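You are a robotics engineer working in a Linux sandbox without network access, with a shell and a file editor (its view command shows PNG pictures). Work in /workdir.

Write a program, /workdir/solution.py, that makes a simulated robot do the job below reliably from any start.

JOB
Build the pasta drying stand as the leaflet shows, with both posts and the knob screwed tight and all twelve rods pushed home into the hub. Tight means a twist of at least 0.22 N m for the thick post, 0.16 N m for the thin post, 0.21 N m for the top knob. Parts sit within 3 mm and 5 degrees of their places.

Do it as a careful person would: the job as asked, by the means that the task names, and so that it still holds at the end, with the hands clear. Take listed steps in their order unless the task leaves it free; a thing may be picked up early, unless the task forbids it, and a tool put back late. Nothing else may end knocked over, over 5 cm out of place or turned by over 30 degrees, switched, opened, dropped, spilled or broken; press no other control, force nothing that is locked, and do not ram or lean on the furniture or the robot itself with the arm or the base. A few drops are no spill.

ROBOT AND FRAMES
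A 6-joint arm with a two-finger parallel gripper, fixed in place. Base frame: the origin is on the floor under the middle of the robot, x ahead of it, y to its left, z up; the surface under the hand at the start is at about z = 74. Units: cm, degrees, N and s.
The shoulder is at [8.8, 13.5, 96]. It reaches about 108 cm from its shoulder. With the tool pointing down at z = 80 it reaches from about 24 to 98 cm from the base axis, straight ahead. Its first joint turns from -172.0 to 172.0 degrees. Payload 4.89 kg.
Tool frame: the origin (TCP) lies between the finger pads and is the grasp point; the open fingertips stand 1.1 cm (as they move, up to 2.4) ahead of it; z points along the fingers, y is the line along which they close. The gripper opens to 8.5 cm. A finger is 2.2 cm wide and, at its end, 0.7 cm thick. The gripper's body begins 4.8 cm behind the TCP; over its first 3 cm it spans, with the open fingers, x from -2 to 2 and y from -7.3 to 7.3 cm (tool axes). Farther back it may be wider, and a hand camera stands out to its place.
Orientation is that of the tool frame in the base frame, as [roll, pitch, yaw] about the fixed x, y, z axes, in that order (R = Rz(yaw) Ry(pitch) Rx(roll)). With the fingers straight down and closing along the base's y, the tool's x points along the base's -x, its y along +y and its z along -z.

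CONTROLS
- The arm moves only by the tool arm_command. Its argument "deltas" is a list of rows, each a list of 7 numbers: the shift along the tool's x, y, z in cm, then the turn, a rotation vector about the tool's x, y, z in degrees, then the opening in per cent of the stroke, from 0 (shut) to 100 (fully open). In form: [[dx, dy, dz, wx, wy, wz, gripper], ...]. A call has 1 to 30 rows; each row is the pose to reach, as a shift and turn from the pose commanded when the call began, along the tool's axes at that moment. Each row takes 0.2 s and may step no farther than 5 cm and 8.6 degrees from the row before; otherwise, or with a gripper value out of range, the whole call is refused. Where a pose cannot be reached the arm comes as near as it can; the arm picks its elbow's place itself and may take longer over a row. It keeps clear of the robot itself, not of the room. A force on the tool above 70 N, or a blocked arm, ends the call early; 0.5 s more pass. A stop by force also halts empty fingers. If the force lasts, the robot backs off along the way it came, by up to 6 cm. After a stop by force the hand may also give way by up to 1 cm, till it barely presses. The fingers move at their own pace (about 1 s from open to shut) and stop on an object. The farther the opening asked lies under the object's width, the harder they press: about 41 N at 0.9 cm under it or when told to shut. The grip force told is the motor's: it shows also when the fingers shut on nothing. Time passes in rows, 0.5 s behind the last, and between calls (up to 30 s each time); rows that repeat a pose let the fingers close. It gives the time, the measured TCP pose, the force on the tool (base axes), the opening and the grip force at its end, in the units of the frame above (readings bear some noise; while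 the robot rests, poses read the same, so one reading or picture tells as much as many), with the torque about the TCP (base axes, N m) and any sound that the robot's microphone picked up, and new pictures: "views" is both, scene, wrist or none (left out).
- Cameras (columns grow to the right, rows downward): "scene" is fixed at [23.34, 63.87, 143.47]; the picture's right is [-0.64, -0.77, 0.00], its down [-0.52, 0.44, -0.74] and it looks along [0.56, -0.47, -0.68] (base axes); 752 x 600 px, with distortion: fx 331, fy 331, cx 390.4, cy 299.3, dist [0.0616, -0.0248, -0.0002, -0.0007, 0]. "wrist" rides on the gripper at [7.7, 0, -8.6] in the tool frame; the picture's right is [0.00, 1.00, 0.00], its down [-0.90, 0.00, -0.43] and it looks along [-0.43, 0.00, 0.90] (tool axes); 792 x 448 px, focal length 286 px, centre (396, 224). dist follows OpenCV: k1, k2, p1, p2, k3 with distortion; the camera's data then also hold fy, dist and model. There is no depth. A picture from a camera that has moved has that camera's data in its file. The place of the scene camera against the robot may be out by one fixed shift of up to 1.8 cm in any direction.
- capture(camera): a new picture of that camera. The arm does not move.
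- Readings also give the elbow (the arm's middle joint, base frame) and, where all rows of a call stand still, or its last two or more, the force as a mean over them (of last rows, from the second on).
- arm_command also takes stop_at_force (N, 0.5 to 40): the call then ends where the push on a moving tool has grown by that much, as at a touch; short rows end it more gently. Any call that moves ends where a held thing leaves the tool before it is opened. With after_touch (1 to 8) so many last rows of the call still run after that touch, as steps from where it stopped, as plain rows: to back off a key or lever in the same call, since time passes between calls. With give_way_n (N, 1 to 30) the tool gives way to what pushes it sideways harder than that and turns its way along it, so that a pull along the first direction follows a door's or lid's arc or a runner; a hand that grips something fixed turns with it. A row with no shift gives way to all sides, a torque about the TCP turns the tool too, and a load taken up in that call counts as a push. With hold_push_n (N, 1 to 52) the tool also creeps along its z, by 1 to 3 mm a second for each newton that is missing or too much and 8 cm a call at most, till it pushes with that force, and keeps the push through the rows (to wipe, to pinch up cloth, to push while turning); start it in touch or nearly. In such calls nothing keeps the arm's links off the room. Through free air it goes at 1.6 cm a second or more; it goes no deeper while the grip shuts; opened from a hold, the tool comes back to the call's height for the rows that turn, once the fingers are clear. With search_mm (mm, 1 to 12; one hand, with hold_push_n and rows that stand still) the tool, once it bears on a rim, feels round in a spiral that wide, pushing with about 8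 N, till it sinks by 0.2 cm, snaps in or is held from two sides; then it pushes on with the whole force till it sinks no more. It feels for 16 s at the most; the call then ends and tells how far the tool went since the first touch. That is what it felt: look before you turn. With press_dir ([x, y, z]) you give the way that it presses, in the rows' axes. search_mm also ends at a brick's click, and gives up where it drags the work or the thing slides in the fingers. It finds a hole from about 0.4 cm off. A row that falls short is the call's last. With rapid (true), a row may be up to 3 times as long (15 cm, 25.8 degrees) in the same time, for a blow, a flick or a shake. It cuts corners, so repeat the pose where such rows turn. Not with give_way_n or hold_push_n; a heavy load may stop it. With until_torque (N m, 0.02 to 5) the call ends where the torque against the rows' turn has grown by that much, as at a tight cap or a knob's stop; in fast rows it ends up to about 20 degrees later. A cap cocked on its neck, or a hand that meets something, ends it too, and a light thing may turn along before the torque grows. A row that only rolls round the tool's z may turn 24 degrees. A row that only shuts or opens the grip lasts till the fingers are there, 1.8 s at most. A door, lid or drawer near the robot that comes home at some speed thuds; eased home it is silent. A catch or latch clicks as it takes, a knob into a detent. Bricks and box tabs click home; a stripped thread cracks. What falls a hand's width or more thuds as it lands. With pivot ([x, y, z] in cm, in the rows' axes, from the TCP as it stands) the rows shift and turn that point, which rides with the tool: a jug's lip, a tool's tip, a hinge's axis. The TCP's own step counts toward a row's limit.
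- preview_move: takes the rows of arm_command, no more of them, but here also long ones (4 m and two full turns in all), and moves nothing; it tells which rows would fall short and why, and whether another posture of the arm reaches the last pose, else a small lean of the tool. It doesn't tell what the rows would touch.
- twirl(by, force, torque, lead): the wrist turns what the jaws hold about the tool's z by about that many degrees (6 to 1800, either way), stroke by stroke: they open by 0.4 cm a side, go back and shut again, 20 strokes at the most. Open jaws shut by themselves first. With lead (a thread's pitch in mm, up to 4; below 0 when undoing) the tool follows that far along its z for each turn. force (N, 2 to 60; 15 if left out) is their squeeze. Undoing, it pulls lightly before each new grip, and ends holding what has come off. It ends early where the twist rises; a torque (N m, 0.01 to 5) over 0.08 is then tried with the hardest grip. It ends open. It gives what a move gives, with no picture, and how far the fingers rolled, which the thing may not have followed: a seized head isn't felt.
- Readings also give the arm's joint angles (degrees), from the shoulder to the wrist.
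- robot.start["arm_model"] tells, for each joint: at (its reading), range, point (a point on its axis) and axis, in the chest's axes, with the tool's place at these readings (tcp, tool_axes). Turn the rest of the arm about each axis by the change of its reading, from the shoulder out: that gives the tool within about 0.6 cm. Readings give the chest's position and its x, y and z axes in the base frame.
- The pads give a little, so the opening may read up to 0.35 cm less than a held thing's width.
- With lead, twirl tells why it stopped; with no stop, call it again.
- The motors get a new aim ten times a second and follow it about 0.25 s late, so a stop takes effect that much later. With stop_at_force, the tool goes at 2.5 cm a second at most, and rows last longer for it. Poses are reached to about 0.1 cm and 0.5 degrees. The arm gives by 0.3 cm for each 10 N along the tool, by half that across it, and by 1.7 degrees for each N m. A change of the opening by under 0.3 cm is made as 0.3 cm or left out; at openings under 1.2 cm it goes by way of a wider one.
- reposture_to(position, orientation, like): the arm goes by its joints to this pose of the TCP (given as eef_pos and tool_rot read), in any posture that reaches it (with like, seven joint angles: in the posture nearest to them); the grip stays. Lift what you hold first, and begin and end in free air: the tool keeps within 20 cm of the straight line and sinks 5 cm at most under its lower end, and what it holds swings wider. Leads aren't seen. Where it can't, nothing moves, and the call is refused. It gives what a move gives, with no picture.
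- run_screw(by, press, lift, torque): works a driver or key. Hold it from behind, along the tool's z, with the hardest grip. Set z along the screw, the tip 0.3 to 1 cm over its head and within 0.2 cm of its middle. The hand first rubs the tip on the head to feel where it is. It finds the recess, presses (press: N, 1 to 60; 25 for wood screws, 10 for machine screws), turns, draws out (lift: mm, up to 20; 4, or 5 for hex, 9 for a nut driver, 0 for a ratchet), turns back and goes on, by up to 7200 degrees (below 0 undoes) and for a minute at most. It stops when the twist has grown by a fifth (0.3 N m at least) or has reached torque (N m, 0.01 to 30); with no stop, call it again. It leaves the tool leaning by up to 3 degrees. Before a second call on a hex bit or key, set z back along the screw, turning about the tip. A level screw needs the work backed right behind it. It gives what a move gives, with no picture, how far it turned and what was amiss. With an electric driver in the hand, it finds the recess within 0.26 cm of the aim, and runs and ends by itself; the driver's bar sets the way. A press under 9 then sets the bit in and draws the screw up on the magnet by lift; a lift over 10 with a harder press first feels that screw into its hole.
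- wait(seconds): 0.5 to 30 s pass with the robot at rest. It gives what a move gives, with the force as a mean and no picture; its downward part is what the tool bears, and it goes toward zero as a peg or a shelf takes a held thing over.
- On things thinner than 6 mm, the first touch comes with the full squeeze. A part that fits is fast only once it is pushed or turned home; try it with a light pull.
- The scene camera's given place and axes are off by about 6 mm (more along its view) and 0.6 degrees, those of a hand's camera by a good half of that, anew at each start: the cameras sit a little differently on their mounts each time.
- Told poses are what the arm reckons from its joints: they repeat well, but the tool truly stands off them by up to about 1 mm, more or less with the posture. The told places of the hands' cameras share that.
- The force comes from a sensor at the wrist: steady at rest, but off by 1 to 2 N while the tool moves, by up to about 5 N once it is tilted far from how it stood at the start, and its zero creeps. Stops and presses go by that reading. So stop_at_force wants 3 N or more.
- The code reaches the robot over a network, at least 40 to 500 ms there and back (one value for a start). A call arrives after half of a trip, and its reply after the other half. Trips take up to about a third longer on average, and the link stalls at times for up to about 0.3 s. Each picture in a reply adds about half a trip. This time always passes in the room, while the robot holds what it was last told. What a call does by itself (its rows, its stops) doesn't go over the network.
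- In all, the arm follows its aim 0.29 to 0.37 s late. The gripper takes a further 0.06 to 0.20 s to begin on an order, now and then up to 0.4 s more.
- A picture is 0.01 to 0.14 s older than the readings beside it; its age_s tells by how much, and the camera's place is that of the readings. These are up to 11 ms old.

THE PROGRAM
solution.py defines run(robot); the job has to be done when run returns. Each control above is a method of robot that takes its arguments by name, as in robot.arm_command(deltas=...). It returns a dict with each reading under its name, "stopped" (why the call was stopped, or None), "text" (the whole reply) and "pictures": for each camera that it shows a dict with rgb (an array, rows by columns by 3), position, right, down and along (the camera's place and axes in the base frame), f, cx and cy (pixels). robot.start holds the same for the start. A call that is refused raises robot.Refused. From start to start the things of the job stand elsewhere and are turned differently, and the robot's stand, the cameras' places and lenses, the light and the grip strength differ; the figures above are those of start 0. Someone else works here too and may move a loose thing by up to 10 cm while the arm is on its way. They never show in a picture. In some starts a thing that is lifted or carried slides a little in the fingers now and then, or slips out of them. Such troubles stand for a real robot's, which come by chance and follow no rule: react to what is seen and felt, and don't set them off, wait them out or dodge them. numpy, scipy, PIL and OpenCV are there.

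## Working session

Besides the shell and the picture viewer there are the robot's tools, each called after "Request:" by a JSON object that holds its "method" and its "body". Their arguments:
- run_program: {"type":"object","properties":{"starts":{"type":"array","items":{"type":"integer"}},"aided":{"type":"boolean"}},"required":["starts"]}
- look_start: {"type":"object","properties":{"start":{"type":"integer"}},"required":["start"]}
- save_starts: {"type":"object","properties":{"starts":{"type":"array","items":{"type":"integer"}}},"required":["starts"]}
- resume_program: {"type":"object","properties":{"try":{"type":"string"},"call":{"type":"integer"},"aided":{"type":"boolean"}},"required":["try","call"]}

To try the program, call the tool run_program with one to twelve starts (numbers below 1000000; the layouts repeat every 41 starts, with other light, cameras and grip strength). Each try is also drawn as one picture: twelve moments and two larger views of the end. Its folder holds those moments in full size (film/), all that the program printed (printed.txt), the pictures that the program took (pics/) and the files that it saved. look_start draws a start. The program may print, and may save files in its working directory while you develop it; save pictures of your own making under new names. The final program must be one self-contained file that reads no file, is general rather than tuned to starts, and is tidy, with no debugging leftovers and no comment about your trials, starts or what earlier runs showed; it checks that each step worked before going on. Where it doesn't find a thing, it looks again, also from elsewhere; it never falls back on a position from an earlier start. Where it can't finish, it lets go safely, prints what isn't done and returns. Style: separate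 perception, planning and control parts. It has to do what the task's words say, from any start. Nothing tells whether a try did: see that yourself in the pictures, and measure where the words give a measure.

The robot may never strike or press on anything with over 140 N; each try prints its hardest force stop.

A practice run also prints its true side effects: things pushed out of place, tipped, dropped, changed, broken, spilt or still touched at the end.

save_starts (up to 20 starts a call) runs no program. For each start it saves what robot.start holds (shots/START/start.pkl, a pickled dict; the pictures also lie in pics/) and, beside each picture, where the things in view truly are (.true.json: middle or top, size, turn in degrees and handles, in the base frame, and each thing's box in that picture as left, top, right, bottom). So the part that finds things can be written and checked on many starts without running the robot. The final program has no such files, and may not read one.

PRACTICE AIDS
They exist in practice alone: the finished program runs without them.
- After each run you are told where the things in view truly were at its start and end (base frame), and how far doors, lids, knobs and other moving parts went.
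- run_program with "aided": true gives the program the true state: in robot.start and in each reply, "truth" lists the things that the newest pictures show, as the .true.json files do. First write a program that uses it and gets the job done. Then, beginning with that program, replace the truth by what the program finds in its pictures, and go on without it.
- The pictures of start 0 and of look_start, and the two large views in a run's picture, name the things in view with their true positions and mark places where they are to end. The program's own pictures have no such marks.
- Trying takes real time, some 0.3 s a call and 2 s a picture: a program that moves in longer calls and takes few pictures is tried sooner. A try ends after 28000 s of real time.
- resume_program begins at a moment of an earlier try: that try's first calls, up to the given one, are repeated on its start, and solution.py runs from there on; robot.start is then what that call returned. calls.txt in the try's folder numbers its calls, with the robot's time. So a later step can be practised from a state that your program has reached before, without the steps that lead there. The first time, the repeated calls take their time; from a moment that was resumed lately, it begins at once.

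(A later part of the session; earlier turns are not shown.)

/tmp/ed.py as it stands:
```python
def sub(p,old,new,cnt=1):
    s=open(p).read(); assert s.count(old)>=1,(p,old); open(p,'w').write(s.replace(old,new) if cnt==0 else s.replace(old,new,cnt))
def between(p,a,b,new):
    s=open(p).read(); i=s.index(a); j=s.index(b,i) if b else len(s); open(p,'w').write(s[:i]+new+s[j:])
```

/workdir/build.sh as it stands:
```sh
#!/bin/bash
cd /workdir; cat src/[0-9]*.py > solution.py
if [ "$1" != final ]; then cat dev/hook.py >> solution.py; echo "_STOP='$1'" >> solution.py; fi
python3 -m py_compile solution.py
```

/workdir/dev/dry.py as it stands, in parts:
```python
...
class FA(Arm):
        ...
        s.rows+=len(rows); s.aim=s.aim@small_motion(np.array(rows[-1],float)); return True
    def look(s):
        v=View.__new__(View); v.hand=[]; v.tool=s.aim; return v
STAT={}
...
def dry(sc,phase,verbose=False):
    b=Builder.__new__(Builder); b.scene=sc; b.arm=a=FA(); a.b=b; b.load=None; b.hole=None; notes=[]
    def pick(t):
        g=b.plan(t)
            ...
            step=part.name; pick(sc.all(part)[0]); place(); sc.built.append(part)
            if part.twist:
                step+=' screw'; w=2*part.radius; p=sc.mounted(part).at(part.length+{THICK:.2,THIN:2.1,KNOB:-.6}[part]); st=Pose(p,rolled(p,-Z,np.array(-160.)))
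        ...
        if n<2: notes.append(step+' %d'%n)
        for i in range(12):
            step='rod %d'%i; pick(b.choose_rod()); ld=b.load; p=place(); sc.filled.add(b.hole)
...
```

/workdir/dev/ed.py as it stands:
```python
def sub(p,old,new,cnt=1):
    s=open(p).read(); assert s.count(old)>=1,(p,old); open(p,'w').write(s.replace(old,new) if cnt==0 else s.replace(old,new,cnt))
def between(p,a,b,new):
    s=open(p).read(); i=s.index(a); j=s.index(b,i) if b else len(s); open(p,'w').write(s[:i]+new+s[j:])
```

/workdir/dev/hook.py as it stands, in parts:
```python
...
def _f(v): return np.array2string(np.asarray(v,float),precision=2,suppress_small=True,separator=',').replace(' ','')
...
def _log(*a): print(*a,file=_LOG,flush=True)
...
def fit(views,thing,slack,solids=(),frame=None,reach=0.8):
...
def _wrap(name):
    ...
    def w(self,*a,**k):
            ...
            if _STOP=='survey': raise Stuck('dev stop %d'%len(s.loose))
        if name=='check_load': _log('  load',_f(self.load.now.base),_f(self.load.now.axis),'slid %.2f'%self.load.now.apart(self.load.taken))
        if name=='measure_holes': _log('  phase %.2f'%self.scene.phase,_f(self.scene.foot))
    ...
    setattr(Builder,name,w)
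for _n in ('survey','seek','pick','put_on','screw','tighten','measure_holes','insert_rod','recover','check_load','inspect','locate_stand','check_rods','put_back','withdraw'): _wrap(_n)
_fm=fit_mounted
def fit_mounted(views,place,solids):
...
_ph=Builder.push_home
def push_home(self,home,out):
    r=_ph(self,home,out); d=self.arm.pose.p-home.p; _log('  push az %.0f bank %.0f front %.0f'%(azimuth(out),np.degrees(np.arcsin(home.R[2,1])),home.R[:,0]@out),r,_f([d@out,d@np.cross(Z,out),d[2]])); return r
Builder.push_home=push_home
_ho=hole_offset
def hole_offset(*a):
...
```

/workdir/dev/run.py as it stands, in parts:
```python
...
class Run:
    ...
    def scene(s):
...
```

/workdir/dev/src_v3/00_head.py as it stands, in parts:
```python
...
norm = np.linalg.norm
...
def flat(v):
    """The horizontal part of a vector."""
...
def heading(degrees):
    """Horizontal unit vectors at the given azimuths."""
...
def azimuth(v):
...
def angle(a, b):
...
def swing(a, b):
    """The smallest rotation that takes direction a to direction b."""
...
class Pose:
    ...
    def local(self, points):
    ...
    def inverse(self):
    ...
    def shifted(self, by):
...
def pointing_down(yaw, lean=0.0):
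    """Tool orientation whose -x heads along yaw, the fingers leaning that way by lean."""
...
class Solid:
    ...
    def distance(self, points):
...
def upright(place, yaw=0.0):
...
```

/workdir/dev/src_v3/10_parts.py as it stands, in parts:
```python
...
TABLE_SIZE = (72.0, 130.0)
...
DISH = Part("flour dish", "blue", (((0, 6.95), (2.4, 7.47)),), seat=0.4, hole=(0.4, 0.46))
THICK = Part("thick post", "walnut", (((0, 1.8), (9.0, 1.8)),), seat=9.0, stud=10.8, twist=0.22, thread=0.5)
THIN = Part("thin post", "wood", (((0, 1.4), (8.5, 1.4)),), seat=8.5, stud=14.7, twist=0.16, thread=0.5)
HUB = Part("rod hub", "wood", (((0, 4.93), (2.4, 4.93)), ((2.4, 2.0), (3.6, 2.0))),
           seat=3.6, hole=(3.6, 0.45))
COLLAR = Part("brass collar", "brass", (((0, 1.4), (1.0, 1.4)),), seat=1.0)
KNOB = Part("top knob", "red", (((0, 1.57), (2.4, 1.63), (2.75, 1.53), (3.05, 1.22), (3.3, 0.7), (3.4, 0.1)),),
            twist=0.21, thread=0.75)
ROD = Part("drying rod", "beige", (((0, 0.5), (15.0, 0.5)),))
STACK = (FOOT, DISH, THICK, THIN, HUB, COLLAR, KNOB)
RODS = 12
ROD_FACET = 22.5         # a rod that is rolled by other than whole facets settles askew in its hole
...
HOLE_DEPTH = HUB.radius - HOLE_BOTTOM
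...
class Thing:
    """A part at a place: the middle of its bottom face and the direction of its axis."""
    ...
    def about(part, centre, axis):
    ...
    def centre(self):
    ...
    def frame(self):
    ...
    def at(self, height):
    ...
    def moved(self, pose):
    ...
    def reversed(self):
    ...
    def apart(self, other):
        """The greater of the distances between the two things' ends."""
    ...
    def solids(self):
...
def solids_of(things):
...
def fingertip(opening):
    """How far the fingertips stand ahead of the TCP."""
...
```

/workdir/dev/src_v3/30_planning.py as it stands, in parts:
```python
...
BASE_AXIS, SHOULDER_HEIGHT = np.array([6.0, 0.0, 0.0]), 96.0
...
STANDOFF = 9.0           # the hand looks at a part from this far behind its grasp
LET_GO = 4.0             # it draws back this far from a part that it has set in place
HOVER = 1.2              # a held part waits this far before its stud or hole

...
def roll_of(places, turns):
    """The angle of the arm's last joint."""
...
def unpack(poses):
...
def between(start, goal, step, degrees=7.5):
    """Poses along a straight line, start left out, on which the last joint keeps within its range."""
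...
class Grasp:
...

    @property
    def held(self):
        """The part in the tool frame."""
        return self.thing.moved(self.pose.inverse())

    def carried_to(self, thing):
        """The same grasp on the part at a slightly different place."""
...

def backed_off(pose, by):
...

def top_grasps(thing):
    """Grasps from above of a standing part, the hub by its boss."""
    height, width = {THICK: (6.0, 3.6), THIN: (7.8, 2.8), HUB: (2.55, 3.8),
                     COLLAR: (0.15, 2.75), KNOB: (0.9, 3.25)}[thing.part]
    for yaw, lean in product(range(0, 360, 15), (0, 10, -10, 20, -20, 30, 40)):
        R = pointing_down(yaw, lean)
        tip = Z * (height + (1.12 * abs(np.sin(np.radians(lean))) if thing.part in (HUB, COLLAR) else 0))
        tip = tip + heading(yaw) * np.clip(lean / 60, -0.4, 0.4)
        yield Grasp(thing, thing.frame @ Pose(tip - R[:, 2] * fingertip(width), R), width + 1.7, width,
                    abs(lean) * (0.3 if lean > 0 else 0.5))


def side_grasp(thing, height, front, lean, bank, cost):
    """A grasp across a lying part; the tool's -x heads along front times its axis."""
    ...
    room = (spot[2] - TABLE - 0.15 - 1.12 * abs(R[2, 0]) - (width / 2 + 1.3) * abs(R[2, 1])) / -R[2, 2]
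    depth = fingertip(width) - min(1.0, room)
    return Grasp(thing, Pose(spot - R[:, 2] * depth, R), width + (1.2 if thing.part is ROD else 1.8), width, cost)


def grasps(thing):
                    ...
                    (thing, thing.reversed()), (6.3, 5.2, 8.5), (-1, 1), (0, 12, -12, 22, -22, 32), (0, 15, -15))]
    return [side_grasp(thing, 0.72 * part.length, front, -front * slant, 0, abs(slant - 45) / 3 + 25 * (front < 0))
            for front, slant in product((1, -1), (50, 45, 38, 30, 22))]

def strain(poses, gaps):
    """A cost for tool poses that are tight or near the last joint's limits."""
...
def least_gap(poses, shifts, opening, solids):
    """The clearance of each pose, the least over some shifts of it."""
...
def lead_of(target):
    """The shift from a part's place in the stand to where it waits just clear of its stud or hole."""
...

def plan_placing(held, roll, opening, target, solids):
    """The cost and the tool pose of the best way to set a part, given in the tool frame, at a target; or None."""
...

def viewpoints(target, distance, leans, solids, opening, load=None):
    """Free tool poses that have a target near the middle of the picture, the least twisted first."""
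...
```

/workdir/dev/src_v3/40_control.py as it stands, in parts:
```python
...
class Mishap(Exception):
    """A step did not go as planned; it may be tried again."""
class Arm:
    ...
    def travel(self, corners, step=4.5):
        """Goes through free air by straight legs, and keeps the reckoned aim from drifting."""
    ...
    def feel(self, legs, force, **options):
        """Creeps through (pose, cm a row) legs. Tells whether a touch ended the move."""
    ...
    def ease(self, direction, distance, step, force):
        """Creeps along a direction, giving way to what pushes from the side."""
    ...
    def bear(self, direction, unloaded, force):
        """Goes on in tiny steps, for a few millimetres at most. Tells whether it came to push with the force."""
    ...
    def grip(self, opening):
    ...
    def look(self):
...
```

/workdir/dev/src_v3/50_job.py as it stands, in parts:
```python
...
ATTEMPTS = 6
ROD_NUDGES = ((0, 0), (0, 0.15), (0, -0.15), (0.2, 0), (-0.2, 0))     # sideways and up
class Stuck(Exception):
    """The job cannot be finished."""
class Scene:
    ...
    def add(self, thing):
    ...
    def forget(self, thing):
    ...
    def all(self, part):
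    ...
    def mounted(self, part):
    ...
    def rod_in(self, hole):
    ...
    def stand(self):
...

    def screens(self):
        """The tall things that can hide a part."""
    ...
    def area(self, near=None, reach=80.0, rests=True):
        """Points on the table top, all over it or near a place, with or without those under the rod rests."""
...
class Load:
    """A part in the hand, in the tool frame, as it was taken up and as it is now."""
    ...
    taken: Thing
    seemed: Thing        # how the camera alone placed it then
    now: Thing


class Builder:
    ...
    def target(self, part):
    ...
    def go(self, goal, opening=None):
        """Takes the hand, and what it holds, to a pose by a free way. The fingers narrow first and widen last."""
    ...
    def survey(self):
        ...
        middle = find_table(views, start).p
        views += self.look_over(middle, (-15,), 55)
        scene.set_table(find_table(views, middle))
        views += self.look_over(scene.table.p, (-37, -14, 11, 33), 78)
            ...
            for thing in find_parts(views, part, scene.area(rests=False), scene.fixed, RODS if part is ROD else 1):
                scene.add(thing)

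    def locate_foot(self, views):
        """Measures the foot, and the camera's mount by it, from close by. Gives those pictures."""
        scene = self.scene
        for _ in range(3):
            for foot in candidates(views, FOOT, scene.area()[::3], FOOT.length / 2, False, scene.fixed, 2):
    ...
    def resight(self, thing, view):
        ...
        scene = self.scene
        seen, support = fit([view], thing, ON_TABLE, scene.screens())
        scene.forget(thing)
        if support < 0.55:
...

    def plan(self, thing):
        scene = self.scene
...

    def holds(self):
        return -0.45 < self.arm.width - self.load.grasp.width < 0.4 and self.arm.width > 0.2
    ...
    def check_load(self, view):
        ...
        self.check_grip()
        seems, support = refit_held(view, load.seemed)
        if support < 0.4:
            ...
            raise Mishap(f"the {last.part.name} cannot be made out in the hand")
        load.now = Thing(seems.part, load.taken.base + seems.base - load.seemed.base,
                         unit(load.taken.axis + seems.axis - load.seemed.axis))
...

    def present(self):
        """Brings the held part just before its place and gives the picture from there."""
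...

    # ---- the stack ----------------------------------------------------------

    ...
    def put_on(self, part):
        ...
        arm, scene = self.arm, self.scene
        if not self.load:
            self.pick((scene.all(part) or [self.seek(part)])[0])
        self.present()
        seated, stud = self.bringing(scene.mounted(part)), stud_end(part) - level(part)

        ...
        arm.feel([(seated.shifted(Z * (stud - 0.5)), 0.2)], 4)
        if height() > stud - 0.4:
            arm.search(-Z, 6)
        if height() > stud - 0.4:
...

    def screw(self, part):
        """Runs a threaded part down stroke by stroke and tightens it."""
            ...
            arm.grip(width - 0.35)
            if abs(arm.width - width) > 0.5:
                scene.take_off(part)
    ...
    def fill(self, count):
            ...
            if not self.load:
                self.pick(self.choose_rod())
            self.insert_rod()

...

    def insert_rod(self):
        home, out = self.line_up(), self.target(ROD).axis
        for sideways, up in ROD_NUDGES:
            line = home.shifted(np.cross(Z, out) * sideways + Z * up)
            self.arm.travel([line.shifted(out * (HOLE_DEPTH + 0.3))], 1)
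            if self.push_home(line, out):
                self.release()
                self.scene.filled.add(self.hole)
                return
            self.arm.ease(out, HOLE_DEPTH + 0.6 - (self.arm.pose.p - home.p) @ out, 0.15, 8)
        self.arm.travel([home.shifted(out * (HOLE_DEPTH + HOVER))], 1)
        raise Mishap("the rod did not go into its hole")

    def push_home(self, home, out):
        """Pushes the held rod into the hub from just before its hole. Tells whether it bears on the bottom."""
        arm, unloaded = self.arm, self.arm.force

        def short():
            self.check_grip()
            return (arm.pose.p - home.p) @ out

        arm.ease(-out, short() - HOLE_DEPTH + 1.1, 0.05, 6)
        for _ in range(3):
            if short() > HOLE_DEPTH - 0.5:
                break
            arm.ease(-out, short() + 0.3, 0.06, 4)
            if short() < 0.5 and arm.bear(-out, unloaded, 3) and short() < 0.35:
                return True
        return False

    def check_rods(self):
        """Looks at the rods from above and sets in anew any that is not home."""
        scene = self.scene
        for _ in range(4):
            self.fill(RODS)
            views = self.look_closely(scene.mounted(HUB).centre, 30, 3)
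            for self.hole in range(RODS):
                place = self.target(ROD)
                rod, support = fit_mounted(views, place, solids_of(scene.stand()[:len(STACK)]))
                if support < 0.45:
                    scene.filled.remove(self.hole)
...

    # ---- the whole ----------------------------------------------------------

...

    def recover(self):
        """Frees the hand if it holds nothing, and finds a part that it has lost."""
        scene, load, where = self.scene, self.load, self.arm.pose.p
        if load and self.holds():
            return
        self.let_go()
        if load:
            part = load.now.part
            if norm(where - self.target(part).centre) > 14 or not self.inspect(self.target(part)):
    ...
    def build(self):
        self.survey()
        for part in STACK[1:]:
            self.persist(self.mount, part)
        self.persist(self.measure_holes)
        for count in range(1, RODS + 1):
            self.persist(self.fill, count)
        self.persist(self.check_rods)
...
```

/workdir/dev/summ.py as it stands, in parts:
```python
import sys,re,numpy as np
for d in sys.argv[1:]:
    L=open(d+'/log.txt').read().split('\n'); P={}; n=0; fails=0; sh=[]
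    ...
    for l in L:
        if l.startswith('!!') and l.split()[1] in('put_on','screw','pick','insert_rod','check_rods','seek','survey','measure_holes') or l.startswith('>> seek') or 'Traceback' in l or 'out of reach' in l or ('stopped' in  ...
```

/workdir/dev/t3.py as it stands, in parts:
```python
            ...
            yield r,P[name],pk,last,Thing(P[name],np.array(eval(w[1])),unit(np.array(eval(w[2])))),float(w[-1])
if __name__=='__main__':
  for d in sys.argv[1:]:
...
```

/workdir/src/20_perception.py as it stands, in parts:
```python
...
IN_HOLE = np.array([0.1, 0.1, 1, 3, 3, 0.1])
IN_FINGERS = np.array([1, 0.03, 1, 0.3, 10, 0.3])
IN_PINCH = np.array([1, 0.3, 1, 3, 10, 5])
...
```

View /tmp/a.png

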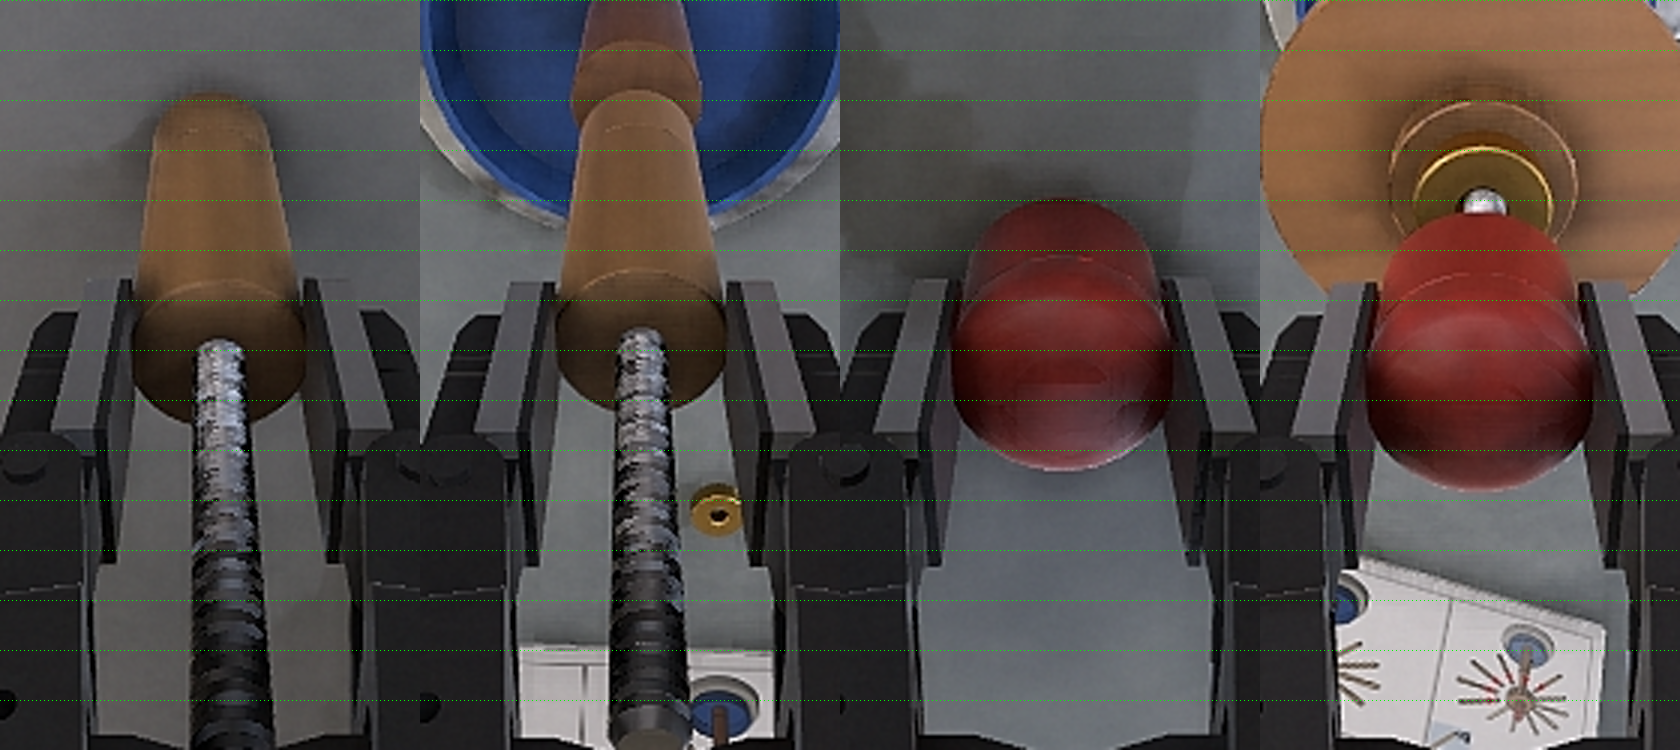

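```bash
cd /workdir && PYTHONPATH=dev python3 - <<'EOF'
from ed import *
P='src/20_perception.py'
sub(P,'IN_FINGERS = np.array([1, 0.03, 1, 0.3, 10, 0.3])','IN_FINGERS = np.array([0.5, 0.03, 0.5, 0.3, 2, 0.3])')

P='src/30_planning.py'
sub(P,'''HOVER = 1.2  ''','''LIFT = Z * 3.0           # a part leaves the table, and comes back to it, by this step
HOVER = 1.2  ''')
between(P,'def top_grasps(','def side_grasp(','''def top_grasps(thing):
    """Grasps from above of a standing part, the hub by its boss."""
    height, width = {THICK: (6.0, 3.6), THIN: (7.8, 2.8), HUB: (0, 3.8),
                     COLLAR: (0, 2.75), KNOB: (0.9, 3.25)}[thing.part]
    floor = HUB.length if thing.part is HUB else 0
    for yaw, lean in product(range(0, 360, 15), range(-50, 51, 10)):
        R = pointing_down(yaw, lean)
        tip = Z * max(height, floor + 0.15 + 1.12 * abs(R[2, 0])) + heading(yaw) * np.clip(lean / 60, -0.65, 0.65)
        yield Grasp(thing, thing.frame @ Pose(tip - R[:, 2] * fingertip(width), R), width + 1.7, width,
                    abs(lean) * (0.2 if lean > 0 else 0.4))


''')
between(P,'    return [side_grasp(thing, 0.72','def strain(','''    return [side_grasp(thing, share * part.length, front, lean, bank,
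                       (lean / 12) ** 2 + 0.5 * max(lean, 0) + 25 * (0.72 - share) + 0.4 * abs(bank))
            for share, front, lean, bank in product(
                (0.72, 0.5, 0.3), (1, -1), (-50, -45, -38, -30, -22, -11, 0, 11, 22, 30, 38), (0, 20, -20))]


''')
between(P,'def plan_placing(','def viewpoints(','''def plan_placing(grasp, held, target, lead, solids):
    """The cost and the tool pose of the best way to set a part, given in the tool frame, at a target; or None."""
    hand = held.frame.inverse()
    first = azimuth(Z @ target.frame.R) - azimuth(hand.R @ (Z @ grasp.pose.R)) if target.lying else 0
    spins = np.arange(0, 360, ROD_FACET if target.lying else 10)
    poses = [target.frame @ upright(np.zeros(3), first + spin) @ hand for spin in spins]
    poses = [pose for pose in poses if angle(pose.R[:, 2], -Z) < 70]
    if not poses:
        return None
    places, turns = unpack(poses)
    gaps = least_gap(poses, (lambda R: 0, lambda R: lead, lambda R: -LET_GO * R[..., 2]), grasp.opening, solids)
    rolling = abs(roll_of(places, turns) - roll_of(grasp.pose.p, grasp.pose.R))
    costs = strain(poses, gaps) + rolling / 90 + (angle(turns[..., 2], -Z) / 12) ** 2
    costs[gaps < 0.05] = np.inf
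    return (costs.min(), poses[costs.argmin()]) if np.isfinite(costs.min()) else None


def plan_transfer(thing, target, lead, solids, pick_solids=None):
    """The best grasp of a thing with which it can be set at a target, with the cost of it all; or None."""
    options = grasps(thing)
    poses = [grasp.pose for grasp in options]
    gaps = least_gap(poses, [lambda R, by=by: -by * R[..., 2] for by in (0, 4, STANDOFF)],
                     options[0].opening, pick_solids or solids)
    costs = np.array([grasp.cost for grasp in options]) + strain(poses, gaps)
    best, least, tried = None, np.inf, 0
    for i in np.argsort(costs):
        if costs[i] > least or tried > 25:
            break
        placing = gaps[i] >= 0.1 and plan_placing(options[i], options[i].held, target, lead, solids)
        tried += bool(placing)
        if placing and costs[i] + placing[0] < least:
            least = costs[i] + placing[0]
            best = replace(options[i], cost=least)
    return best


def roomy_spots(area, table, solids, most=5):
    """Places on the table, well apart, that are within easy reach and far from all things."""
    edge = (np.array(TABLE_SIZE) / 2 - abs(table.local(area)[:, :2])).min(axis=1)
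    room = np.min([solid.distance(area + Z * 2) for solid in solids] + [edge], axis=0)
    merit, spots = np.minimum(room, 15) - 0.4 * np.maximum(abs(norm(flat(area - BASE_AXIS), axis=1) - 60) - 12, 0), []
    merit[room < 8] = -np.inf
    while len(spots) < most and np.isfinite(merit.max()):
        spots.append(area[merit.argmax()])
        merit[norm(area - spots[-1], axis=1) < 10] = -np.inf
    return spots


def plan_shift(thing, target, spots, solids, later_solids):
    """A place to which a thing can be moved now and from which it is easily taken to its target later; or None."""
    height = Z * (thing.part.radius if thing.lying else thing.part.length / 2)
    best, least = None, np.inf
    for spot, way in product(spots, heading(np.arange(0, 360, 60)) if thing.lying else [Z]):
        place = Thing.about(thing.part, spot + height, way)
        onward = plan_transfer(place, target, lead_of(target), later_solids)
        there = onward and onward.cost < least and plan_transfer(thing, place, LIFT, solids)
        if there and onward.cost + 0.3 * there.cost < least:
            best, least = place, onward.cost + 0.3 * there.cost
    return best


''')
EOF
cd dev && cat > t2.py <<'EOF'
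from run import *
def allruns():
    D={}
    for d in sorted(glob.glob('/workdir/runs/0[23]*_start*/scene.pkl')):
        if d.split('/')[-2]>='023': D[int(d.split('start')[1].split('/')[0])%41]=os.path.dirname(d)
    return dict(sorted(D.items()))
if __name__=='__main__':
  for k,d in allruns().items():
    sc=Run(d).scene(); out=[]
    for part in STACK[1:]:
        if not sc.all(part): out.append('?'); continue
        t=sc.all(part)[0]; tg=sc.mounted(part); sol=sc.solids(t); g=plan_transfer(t,tg,lead_of(tg),sol)
        if g is None: out.append('%s NONE'%part.name[:5])
        else:
            gap=least_gap([g.pose],[lambda R, by=by: -by * R[..., 2] for by in (0, 4, STANDOFF)],g.opening,sol)[0]
            out.append('%.0f/l%.0f b%.0f%s'%(g.cost,-np.degrees(np.arcsin(g.pose.R[2,0])),np.degrees(np.arcsin(g.pose.R[2,1])),' g%.1f'%gap if gap<1 else ''))
        sc.forget(t); sc.built.append(part); sc.tight.add(part)
    print(k,' | '.join(out).replace(' b0','').replace(' b-0','').replace('/l0','').replace('/l-0',''),flush=True)
EOF
time python3 t2.py
```

```text
0 8 b-12 | 29/l-38 | 0 | 0 | 8 | 0
1 8 b13 | 29/l-45 | 0 | 0 | 8 | 3/l10
2 8 b13 | 33/l-30 g0.8 | 0 | 0 | 8 | 0
3 8 b13 | 28/l-45 | 0 | 0 | 8 | 3/l10
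4 8 b13 | 29/l-45 | 0 | 0 | 13/l20 | 0
5 8 b13 | 34/l-30 g0.7 | 0 | 0 | 9/l10 | 0
6 8 b13 | 29/l-45 | 0 | 0 | 8 | 0
7 8 b-12 | 30/l-38 | 0 | 3/l10 | 9/l10 | 7/l20
8 8 b13 | 32/l-45 | 0 | 0 | 10/l-10 | 24/l30 g0.2
9 8 b13 | 32/l-38 | 0 | 0 | 8 | 0
10 8 b12 | 32/l-38 g0.8 | 0 | 0 | 8 | 12/l30
11 8 b12 | 36/l-42 b20 | 0 | 0 | 8 | 19/l40
12 8 b12 | 28/l-45 | 0 | 3/l10 | 13/l20 | 3/l10
13 8 b-12 | thick NONE | 0 | 0 | 8 | 0
14 8 b13 | 41/l-42 b-20 | 0 | 0 | 8 | 3/l10
15 8 b13 | 31/l-45 | 0 | 0 | 8 | 3/l10
16 8 b13 | 31/l-45 | 0 | 0 | 8 | 0
17 8 b13 | 29/l-38 | 0 | 0 | 8 | 51/l-50 g0.3
18 8 b-12 | 31/l-30 | 0 | 0 | 8 | 3/l10
19 8 b-12 | thick NONE | 0 | 0 | ? | 0
20 8 b12 | 55/l22 g0.4 | 0 | 0 | 14/l-10 g0.6 | 3/l10
21 8 b13 | 33/l-45 | 0 | 0 | 8 | 12/l30
22 8 b13 | thick NONE | 0 | 0 | 21/l30 | 3 g0.7
23 8 b-12 | 33/l-45 | 0 | 0 | 8/l10 | 0
24 8 b-12 | 33/l-45 | 0 | 0 | 8 | 3/l10
25 8 b-12 | 44/l-21 b-20 | 0 | 0 | 13/l20 | 7/l20
26 8 b13 | 36/l-22 | 0 | 0 | 8 | 7/l20
27 8 b13 | 30/l-38 | 0 | 0 | 8 | 0
28 8 b13 | 31/l-45 | 0 | 0 | 28/l40 g1.0 | 12/l30
29 8 b-12 | 32/l-30 g1.0 | 0 | 0 | 11/l-10 g0.9 | 3/l10
30 21 b19 | 39/l-28 b20 | 0 | 0 | 13/l20 | 15/l-20 g0.6
31 8 b13 | 29/l-45 | 0 | 0 | 8 | 3/l10
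32 8 b13 | 29/l-45 | 0 | 3/l10 | 8/l10 | 13/l30 g0.9
33 8 b13 | thick NONE | 0 | 0 | 8 | 12/l30
34 8 b12 | 29/l-38 g1.0 | 0 | 0 | 8 | 3/l10
35 8 b13 | 29/l-45 | 0 | 0 | 28/l20 g0.1 | 0
36 8 b12 | 30/l-45 | 0 | 0 | 8 | 4/l10
37 9 b13 | 31/l-30 | 0 | 0 | brass NONE | 0
38 8 b13 | 40/l-28 b-20 | 0 | 0 | 10/l-10 | 0
39 8 b-12 | 29/l-38 | 3/l10 | 0 | brass NONE | top k NONE
real	1m29.559s
user	1m28.387s
sys	0m1.344s
```

```bash
cd /workdir && PYTHONPATH=dev python3 - <<'EOF'
from ed import *
P='src/30_planning.py'
sub(P,'''    depth = fingertip(width) - min(1.0, room)
    return Grasp(thing, Pose(spot - R[:, 2] * depth, R), width + (1.2 if thing.part is ROD else 1.8), width, cost)
''','''    past = min(1.0, room)
    pose = Pose(spot - R[:, 2] * (fingertip(width) - past), R)
    return Grasp(thing, pose, width + (1.2 if thing.part is ROD else 1.8), width, cost + 15 * (1 - past))
''')
between(P,'def plan_shift(','def viewpoints(','''def plan_shift(thing, target, spots, solids, later_solids, limit):
    """A place to which a thing can be moved now and from which it can be taken to its target later; or None.

    Neither move may cost more than the limit.
    """
    height = Z * (thing.part.radius if thing.lying else thing.part.length / 2)
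    best, least = None, np.inf
    for spot, way in product(spots, heading(np.arange(0, 360, 60)) if thing.lying else [Z]):
        place = Thing.about(thing.part, spot + height, way)
        onward = plan_transfer(place, target, lead_of(target), later_solids)
        there = onward and onward.cost < min(least, limit) and plan_transfer(thing, place, LIFT, solids)
        if there and there.cost < limit and onward.cost + 0.3 * there.cost < least:
            best, least = place, onward.cost + 0.3 * there.cost
    return best


''')

P='src/40_control.py'
sub(P,'''    @property
    def roll(self):''','''    @property
    def squeeze(self):
        return self.reply["grasp_force"]

    @property
    def roll(self):''')

P='src/50_job.py'
sub(P,'''    def screens(self):''','''    def solids_for(self, part):
        """The solids, the part's own left out, as they will stand when its turn comes."""
        count = STACK.index(part)
        things = [thing for thing in self.loose if thing.part not in STACK[:count + 1]]
        return self.fixed + self.rests + solids_of(things + [self.mounted(below) for below in STACK[:count]])

    def screens(self):''')
sub(P,'''    seemed: Thing        # how the camera alone placed it then
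''','''    seemed: Thing        # how the camera alone placed it then
    agreement: float     # how well the picture bore it out then
''')
sub(P,'''        views += self.look_over(middle, (-15,), 55)
''','''        views += self.look_over(middle, (-32, -5, 25), 44)
''')
sub(P,'''                scene.add(thing)

    def locate_foot''','''                scene.add(thing)
        for part in (*STACK[1:], ROD):
            while len(scene.all(part)) < (RODS if part is ROD else 1):
                self.seek(part)

    def locate_foot''')
sub(P,'''        seen, support = fit([view], thing, ON_TABLE, scene.screens())
        scene.forget''','''        seen, support = fit_loose(view, thing, scene.screens())
        scene.forget''')
between(P,'    def plan(self, thing):','    def holds(self):','''    def plan(self, thing, place=None):
        """A grasp with which a thing can be set into the stand or, if one is given, at a place on the table."""
        scene, target = self.scene, place or self.target(thing.part)
        return plan_transfer(thing, target, LIFT if place else lead_of(target), scene.solids(thing),
                             scene.solids(thing, rests=thing.part is not ROD))

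    def take(self, thing, place=None):
        """Grips a thing in such a way that it can be set at its place."""
        arm, scene, part = self.arm, self.scene, thing.part
        for _ in range(ATTEMPTS):
            grasp = self.plan(thing, place)
            if grasp is None:
                raise Mishap(f"the {part.name} is out of reach")
            self.go(backed_off(grasp.pose, STANDOFF), grasp.opening)
            seen = self.resight(thing, arm.look())
            if seen and seen.apart(thing) < 0.8:
                break
            thing = seen or self.seek(part, thing.centre)
        else:
            raise Mishap(f"the {part.name} does not stay put")
        grasp = grasp.carried_to(seen if seen.axis @ grasp.thing.axis > 0 else seen.reversed())
        arm.travel([backed_off(grasp.pose, STANDOFF - 2)])
        arm.feel([(backed_off(grasp.pose, 1), 0.5), (grasp.pose, 0.25)], 5)
        there, support = fit_loose(arm.look(), grasp.thing, scene.screens())
        scene.forget(seen)
        if norm(arm.pose.p - grasp.pose.p) > 0.4 or support < 0.4 or there.apart(grasp.thing) > 0.6:
            arm.travel([backed_off(grasp.pose, STANDOFF)])
            self.seek(part, thing.centre)
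            raise Mishap(f"the {part.name} is not between the fingers")
        arm.grip(0)
        view = arm.look()
        taken = fit([view], there, ON_TABLE, scene.screens(), reach=0.4)[0].moved(view.tool.inverse())
        seemed = fit_held(view, taken)
        taken = seemed if part is DISH else taken
        self.load = Load(grasp, taken, seemed, held_agreement(view, taken), taken)
        self.check_grip()

    def pick(self, thing, place=None):
        self.take(thing, place)
        self.arm.travel([self.arm.aim.shifted(LIFT)], 1.5)

''')
between(P,'        seems, support = refit_held(','        load.now = Thing(seems','''        if held_agreement(view, last) > load.agreement - 0.15:
            return 0.0
        seems = refit_held(view, load.seemed)
        if seems is None:
            raise Mishap(f"the {last.part.name} cannot be made out in the hand")
''')
between(P,'    def present(self):','    # ---- the stack','''    def hover(self, target, lead):
        """Brings the held part to a step before a target. Gives the tool pose at the target."""
        load = self.load
        self.check_grip()
        placing = plan_placing(load.grasp, load.now, target, lead, self.scene.solids())
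        if placing is None:
            raise Mishap(f"the {target.part.name} cannot reach its place as it is held")
        self.go(placing[1].shifted(lead))
        return placing[1]

    def present(self):
        """Brings the held part just before its place in the stand and gives the picture from there."""
        part, located = self.load.now.part, False
        for _ in range(ATTEMPTS):
            self.hover(self.target(part), lead_of(self.target(part)))
            view = self.arm.look()
            if self.check_load(view) > 0.6:
                continue
            if located or self.stand_in_place(self.past_load(view)):
                return view
            self.locate_stand()
            located = True
        raise Mishap(f"the {part.name} keeps sliding in the fingers")

    def release(self, back=LET_GO):
        arm = self.arm
        arm.grip(self.load.grasp.opening)
        self.load = None
        arm.travel([backed_off(arm.aim, back)], 2)

    def set_down(self, pose, place):
        """Lowers the held part from above a tool pose till it touches, and leaves it at a place."""
        self.arm.feel([(pose.shifted(Z * 1.0), 0.4), (pose.shifted(-Z * 0.5), 0.15)], 4)
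        self.check_grip()
        self.scene.loose.append(place)
        self.release(STANDOFF)

    def put_back(self):
        """Sets the held part down where it was taken from."""
        grasp, held = self.load.grasp, self.load.now
        R = swing(grasp.pose.R @ held.axis, grasp.thing.axis) @ grasp.pose.R
        pose = Pose(grasp.thing.base - R @ held.base, R)
        self.go(pose.shifted(LIFT))
        self.set_down(pose, grasp.thing)

    def shift(self, thing, limit=np.inf):
        """Moves a thing to a roomy place, if that is easy enough. Tells whether it did."""
        scene, part = self.scene, thing.part
        spots = roomy_spots(scene.area()[::7], scene.table, scene.solids(thing))
        place = plan_shift(thing, scene.mounted(part), spots, scene.solids(thing), scene.solids_for(part), limit)
        if place:
            self.pick(thing, place)
            self.set_down(self.hover(place, LIFT), place)
        return bool(place)

    def make_handy(self, part):
        """Moves a part, or one that is in its way, if it would be hard to mount from where it lies."""
        scene, target = self.scene, self.scene.mounted(part)
        thing = (scene.all(part) or [self.seek(part)])[0]
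        direct = plan_transfer(thing, target, lead_of(target), scene.solids_for(part))
        if direct:
            if direct.cost > (36 if thing.lying else 15):
                self.shift(thing, direct.cost - 5)
        elif not self.shift(thing):
            others = [other for other in scene.loose if other.part not in (part, ROD)]
            others = [other for other in others if norm(other.centre - thing.centre) < 15]
            if not any(map(self.shift, sorted(others, key=lambda other: norm(other.centre - thing.centre)))):
                raise Stuck(f"the {part.name} is out of reach")
            self.make_handy(part)

''')
between(P,'        if not self.load:\n            self.pick((scene','        self.present()\n        seated','''        self.make_handy(part)
        self.pick(scene.all(part)[0])
''')
between(P,'        if height() > stud - 0.4:\n            arm.travel','    def screw(','''        for _ in range(4 if height() < stud - 0.4 else 0):
            down = Pose(flat(arm.aim.p) + Z * (seated.p[2] + part.thread), seated.R)
            legs = [(down.shifted(Z * 0.5), 0.4)] * int(height() > part.thread + 0.7)
            arm.feel(legs + [(down.shifted(-Z * 0.7), 0.15)], 4)
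            if height() < part.thread + 0.35:
                scene.built.append(part)
                self.release()
                return
        arm.travel([arm.aim.shifted(Z * (stud + HOVER - height()))], 1)
        raise Mishap(f"the {part.name} did not go over the stud")

''')
sub(P,"            if abs(arm.width - width) > 0.5:","            if arm.squeeze < 3 or arm.width > width + 0.5:")
sub(P,'''            if not self.load:
                self.pick(self.choose_rod())
''','''            self.pick(self.choose_rod())
''')
between(P,'    def insert_rod(self):','    # ---- the whole','''    def insert_rod(self):
        arm, home, out = self.arm, self.line_up(), self.target(ROD).axis
        for sideways, up in ROD_NUDGES:
            line = home.shifted(np.cross(Z, out) * sideways + Z * up)
            arm.travel([line.shifted(out * (HOLE_DEPTH + 0.3))], 1)
            unloaded = arm.force
            arm.ease(-out, 1.4, 0.05, 6)
            if self.push_home(home, out, unloaded):
                self.scene.filled.add(self.hole)
                self.release()
                return
            back = arm.aim.R @ self.load.now.axis * (HOLE_DEPTH + 0.6 - (arm.pose.p - home.p) @ out)
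            arm.feel([(arm.aim.shifted(back), 0.15)], 10)
        arm.travel([home.shifted(out * (HOLE_DEPTH + HOVER))], 1)
        raise Mishap("the rod did not go into its hole")

    def push_home(self, home, out, unloaded):
        """Pushes on a held rod whose end is in its hole. Tells whether it bears on the bottom."""
        arm = self.arm

        def short():
            self.check_grip()
            return (arm.pose.p - home.p) @ out

        for _ in range(3):
            if not -1.2 < short() < HOLE_DEPTH - 0.5:
                break
            arm.ease(-out, max(short(), 0) + 0.4, 0.06, 4)
            if short() < 0.5 and arm.bear(-out, unloaded, 3) and short() < 0.35:
                return True
        return False

    def check_rods(self):
        """Looks at the rods from above, pushes home any that stands out and replaces any that has gone."""
        scene = self.scene
        for _ in range(4):
            self.fill(RODS)
            views, proud = self.look_closely(scene.mounted(HUB).centre, 30, 3), {}
            for hole in range(RODS):
                place = scene.rod_in(hole)
                rod, support = fit_mounted(views, place, solids_of(scene.stand()[:len(STACK)]))
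                if support < 0.45:
                    scene.filled.remove(hole)
                elif (rod.at(ROD.length) - place.at(ROD.length)) @ place.axis > 0.18:
                    proud[hole] = rod
            if len(scene.filled) == RODS and not proud:
                return
            for self.hole, rod in proud.items():
                self.press_in(rod)
        raise Stuck("a rod does not stay home")

    def press_in(self, rod):
        """Grips a rod that stands out of its hole and pushes it home."""
        scene, place = self.scene, self.target(ROD)
        scene.filled.remove(self.hole)
        scene.loose.append(rod)
        try:
            self.take(rod)
            self.push_home(self.bringing(place), place.axis, self.arm.force)
        finally:
            scene.loose = [thing for thing in scene.loose if thing.apart(rod) > 3]
            scene.filled.add(self.hole)
            self.let_go()

''')
between(P,'    def recover(self):','        self.let_go()\n        if load:\n            part','''    def recover(self):
        """Frees the hand: puts back what it holds, or finds the part that it has lost."""
        scene, load, where = self.scene, self.load, self.arm.pose.p
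        if load and self.holds():
            self.put_back()
            return
''')
sub(P,'''        self.survey()
        for part in STACK[1:]:
''','''        self.survey()
        self.persist(self.mount, DISH)
        for part in STACK[2:]:
            self.persist(self.make_handy, part)
        for part in STACK[2:]:
''')

P='dev/hook.py'
sub(P,"'survey','seek','pick',","'survey','seek','take','shift','press_in',")
sub(P,"def push_home(self,home,out):\n    r=_ph(self,home,out)","def push_home(self,home,out,u):\n    r=_ph(self,home,out,u)")
sub(P,"_ho=hole_offset",'''_fl=fit_loose
def fit_loose(view,guess,solids):
    t,s=_fl(view,guess,solids); _log('  loose',traceback.extract_stack()[-2].name,guess.part.name,_f(t.centre),'d',_f(t.centre-guess.centre),'ang %.1f sup %.2f agr %.2f'%(angle(t.axis,guess.axis),s,agreement(view,t,solids))); return t,s
_ho=hole_offset''')
sub(P,"'slid %.2f'%self","'agr %.2f %.2f'%(self.load.agreement,held_agreement(a[0],self.load.taken)),'slid %.2f'%self")
sub('dev/summ.py',"in('put_on','screw','pick',","in('put_on','screw','shift','press_in',")
sub('dev/summ.py',"l.startswith('>> seek')","l.startswith('>> seek') or l.startswith('>> shift') or l.startswith('>> press')")
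between('dev/dry.py',"    def pick(t):","            if part.twist:",'''    def take(t,pl=None):
        g=b.plan(t,pl)
        if g is None: raise Stuck('no grasp '+t.part.name)
        if pl: notes.append('shift %s %s>%s c%.0f l%.0f b%.0f'%(t.part.name,t.centre[:2].round(0),pl.centre[:2].round(0),g.cost,-np.degrees(np.arcsin(g.pose.R[2,0])),np.degrees(np.arcsin(g.pose.R[2,1]))))
        elif g.cost>(36 if t.lying else 20): notes.append('%s c%.0f'%(t.part.name,g.cost))
        b.go(backed_off(g.pose,STANDOFF),g.opening); a.aim=g.pose; sc.forget(t); b.load=Load(g,g.held,g.held,1,g.held); a.opening=0
    b.take=take; pick=b.pick
    def place():
        t=b.target(b.load.now.part); p=b.hover(t,lead_of(t)); a.aim=p; b.release(); return p
    step=''
    try:
        for part in STACK[1:]:
            if part is THICK:
                for q in STACK[2:]:
                    step='handy '+q.name
                    if sc.all(q): b.make_handy(q)
            if not sc.all(part): notes.append('no '+part.name); sc.built.append(part); continue
            step=part.name; b.make_handy(part); pick(sc.all(part)[0]); place(); sc.built.append(part)
''')
sub('dev/dry.py',"    def look(s):","    reply=dict(stopped=None)\n    def look(s):")
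sub('dev/dry.py',"        for i in range(12):","        for i in range(len(sc.all(ROD))):")
between('dev/dry.py',"    for d in sys.argv[1:]:",None,'''    from t2 import allruns; A=allruns()
    for k in sys.argv[1:]:
        STAT.clear(); t0=time.time(); r=Run(A[int(k)]); n,rows=dry(r.scene(),np.random.uniform(-15,15)); print(k,'%.0fs'%(time.time()-t0),rows,{k:v for k,v in STAT.items() if k[0]=='r'} or '',*n,sep='; ',flush=True)
''')
EOF
./build.sh all; cd dev; (timeout 570 python3 dry.py 11 13 19 22 25 30 33 38 > /tmp/o1 2>&1 & timeout 570 python3 dry.py 17 37 39 20 35 28 8 14 26 > /tmp/o2 2>&1; wait; cat /tmp/o1 /tmp/o2)
```

```text
11; 43s; 1154; ; shift thick post [ 77. -45.]>[ 55. -24.] c6 l-0 b0
13; 41s; 1194; ; shift thick post [ 63. -53.]>[ 70. -43.] c1 l-0 b0; h5 b-7; h11 b-23
19; 38s; 1076; ; shift thick post [ 74. -42.]>[ 53. -47.] c1 l-0 b0; no brass collar; h10 b23
22; 44s; 1206; ; shift thick post [ 69. -50.]>[ 21. -58.] c5 l-11 b0; shift brass collar [ 88. -34.]>[ 58. -36.] c0 l-0 b-0; h11 b-7
25; 42s; 1137; ; shift thick post [ 82. -33.]>[ 63. -12.] c0 l-0 b0
30; 51s; 1279; ; shift flour dish [110. -13.]>[ 28. -56.] c10 l-0 b19; shift thick post [ 88. -23.]>[ 28. -56.] c0 l-0 b0; h11 b0F
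33; 50s; 1172; ; shift thick post [ 53. -43.]>[ 22. -57.] c12 l-0 b0
38; 41s; 1155; ; shift thick post [ 64. -67.]>[ 21. -55.] c1 l-0 b0; h11 b-23
17; 25s; 1252; ; shift top knob [104. -19.]>[ 28. -58.] c12 l30 b0; h11 b23
37; 25s; 1190; ; shift brass collar [103. -28.]>[ 38. -64.] c52 l-50 b0; h10 b-7; h11 b23
39; 34s; 1199; ; shift brass collar [ 79. -50.]>[ 59. -26.] c0 l-0 b-0; shift top knob [110. -25.]>[ 24. -69.] c42 l-50 b0; h11 b0F
20; 41s; 1170; ; shift thick post [ 70. -43.]>[ 20. -59.] c2 l-0 b0
35; 23s; 1119; ; shift brass collar [103.   1.]>[ 58. -31.] c7 l20 b-0
28; 29s; 1128; {'ramble8+': 1}; shift brass collar [110.  -9.]>[ 55. -31.] c20 l40 b-0; h11 b-45; h0 b23
8; 26s; 1189; ; shift top knob [101. -24.]>[ 27. -66.] c7 l20 b0; h11 b15
14; 40s; 1135; ; shift thick post [ 57. -37.]>[ 34. -60.] c2 l-0 b0; h11 b23
26; 20s; 1105; 
```

```bash
cd /workdir && ./build.sh all && wc -l src/* solution.py && ls runs | tail -5
```

```text
   144 src/00_head.py
   145 src/10_parts.py
   459 src/20_perception.py
   357 src/30_planning.py
   133 src/40_control.py
   689 src/50_job.py
  1988 solution.py
  3915 total
032_start35
032_start36
032_start37
032_start38
032_start39
```

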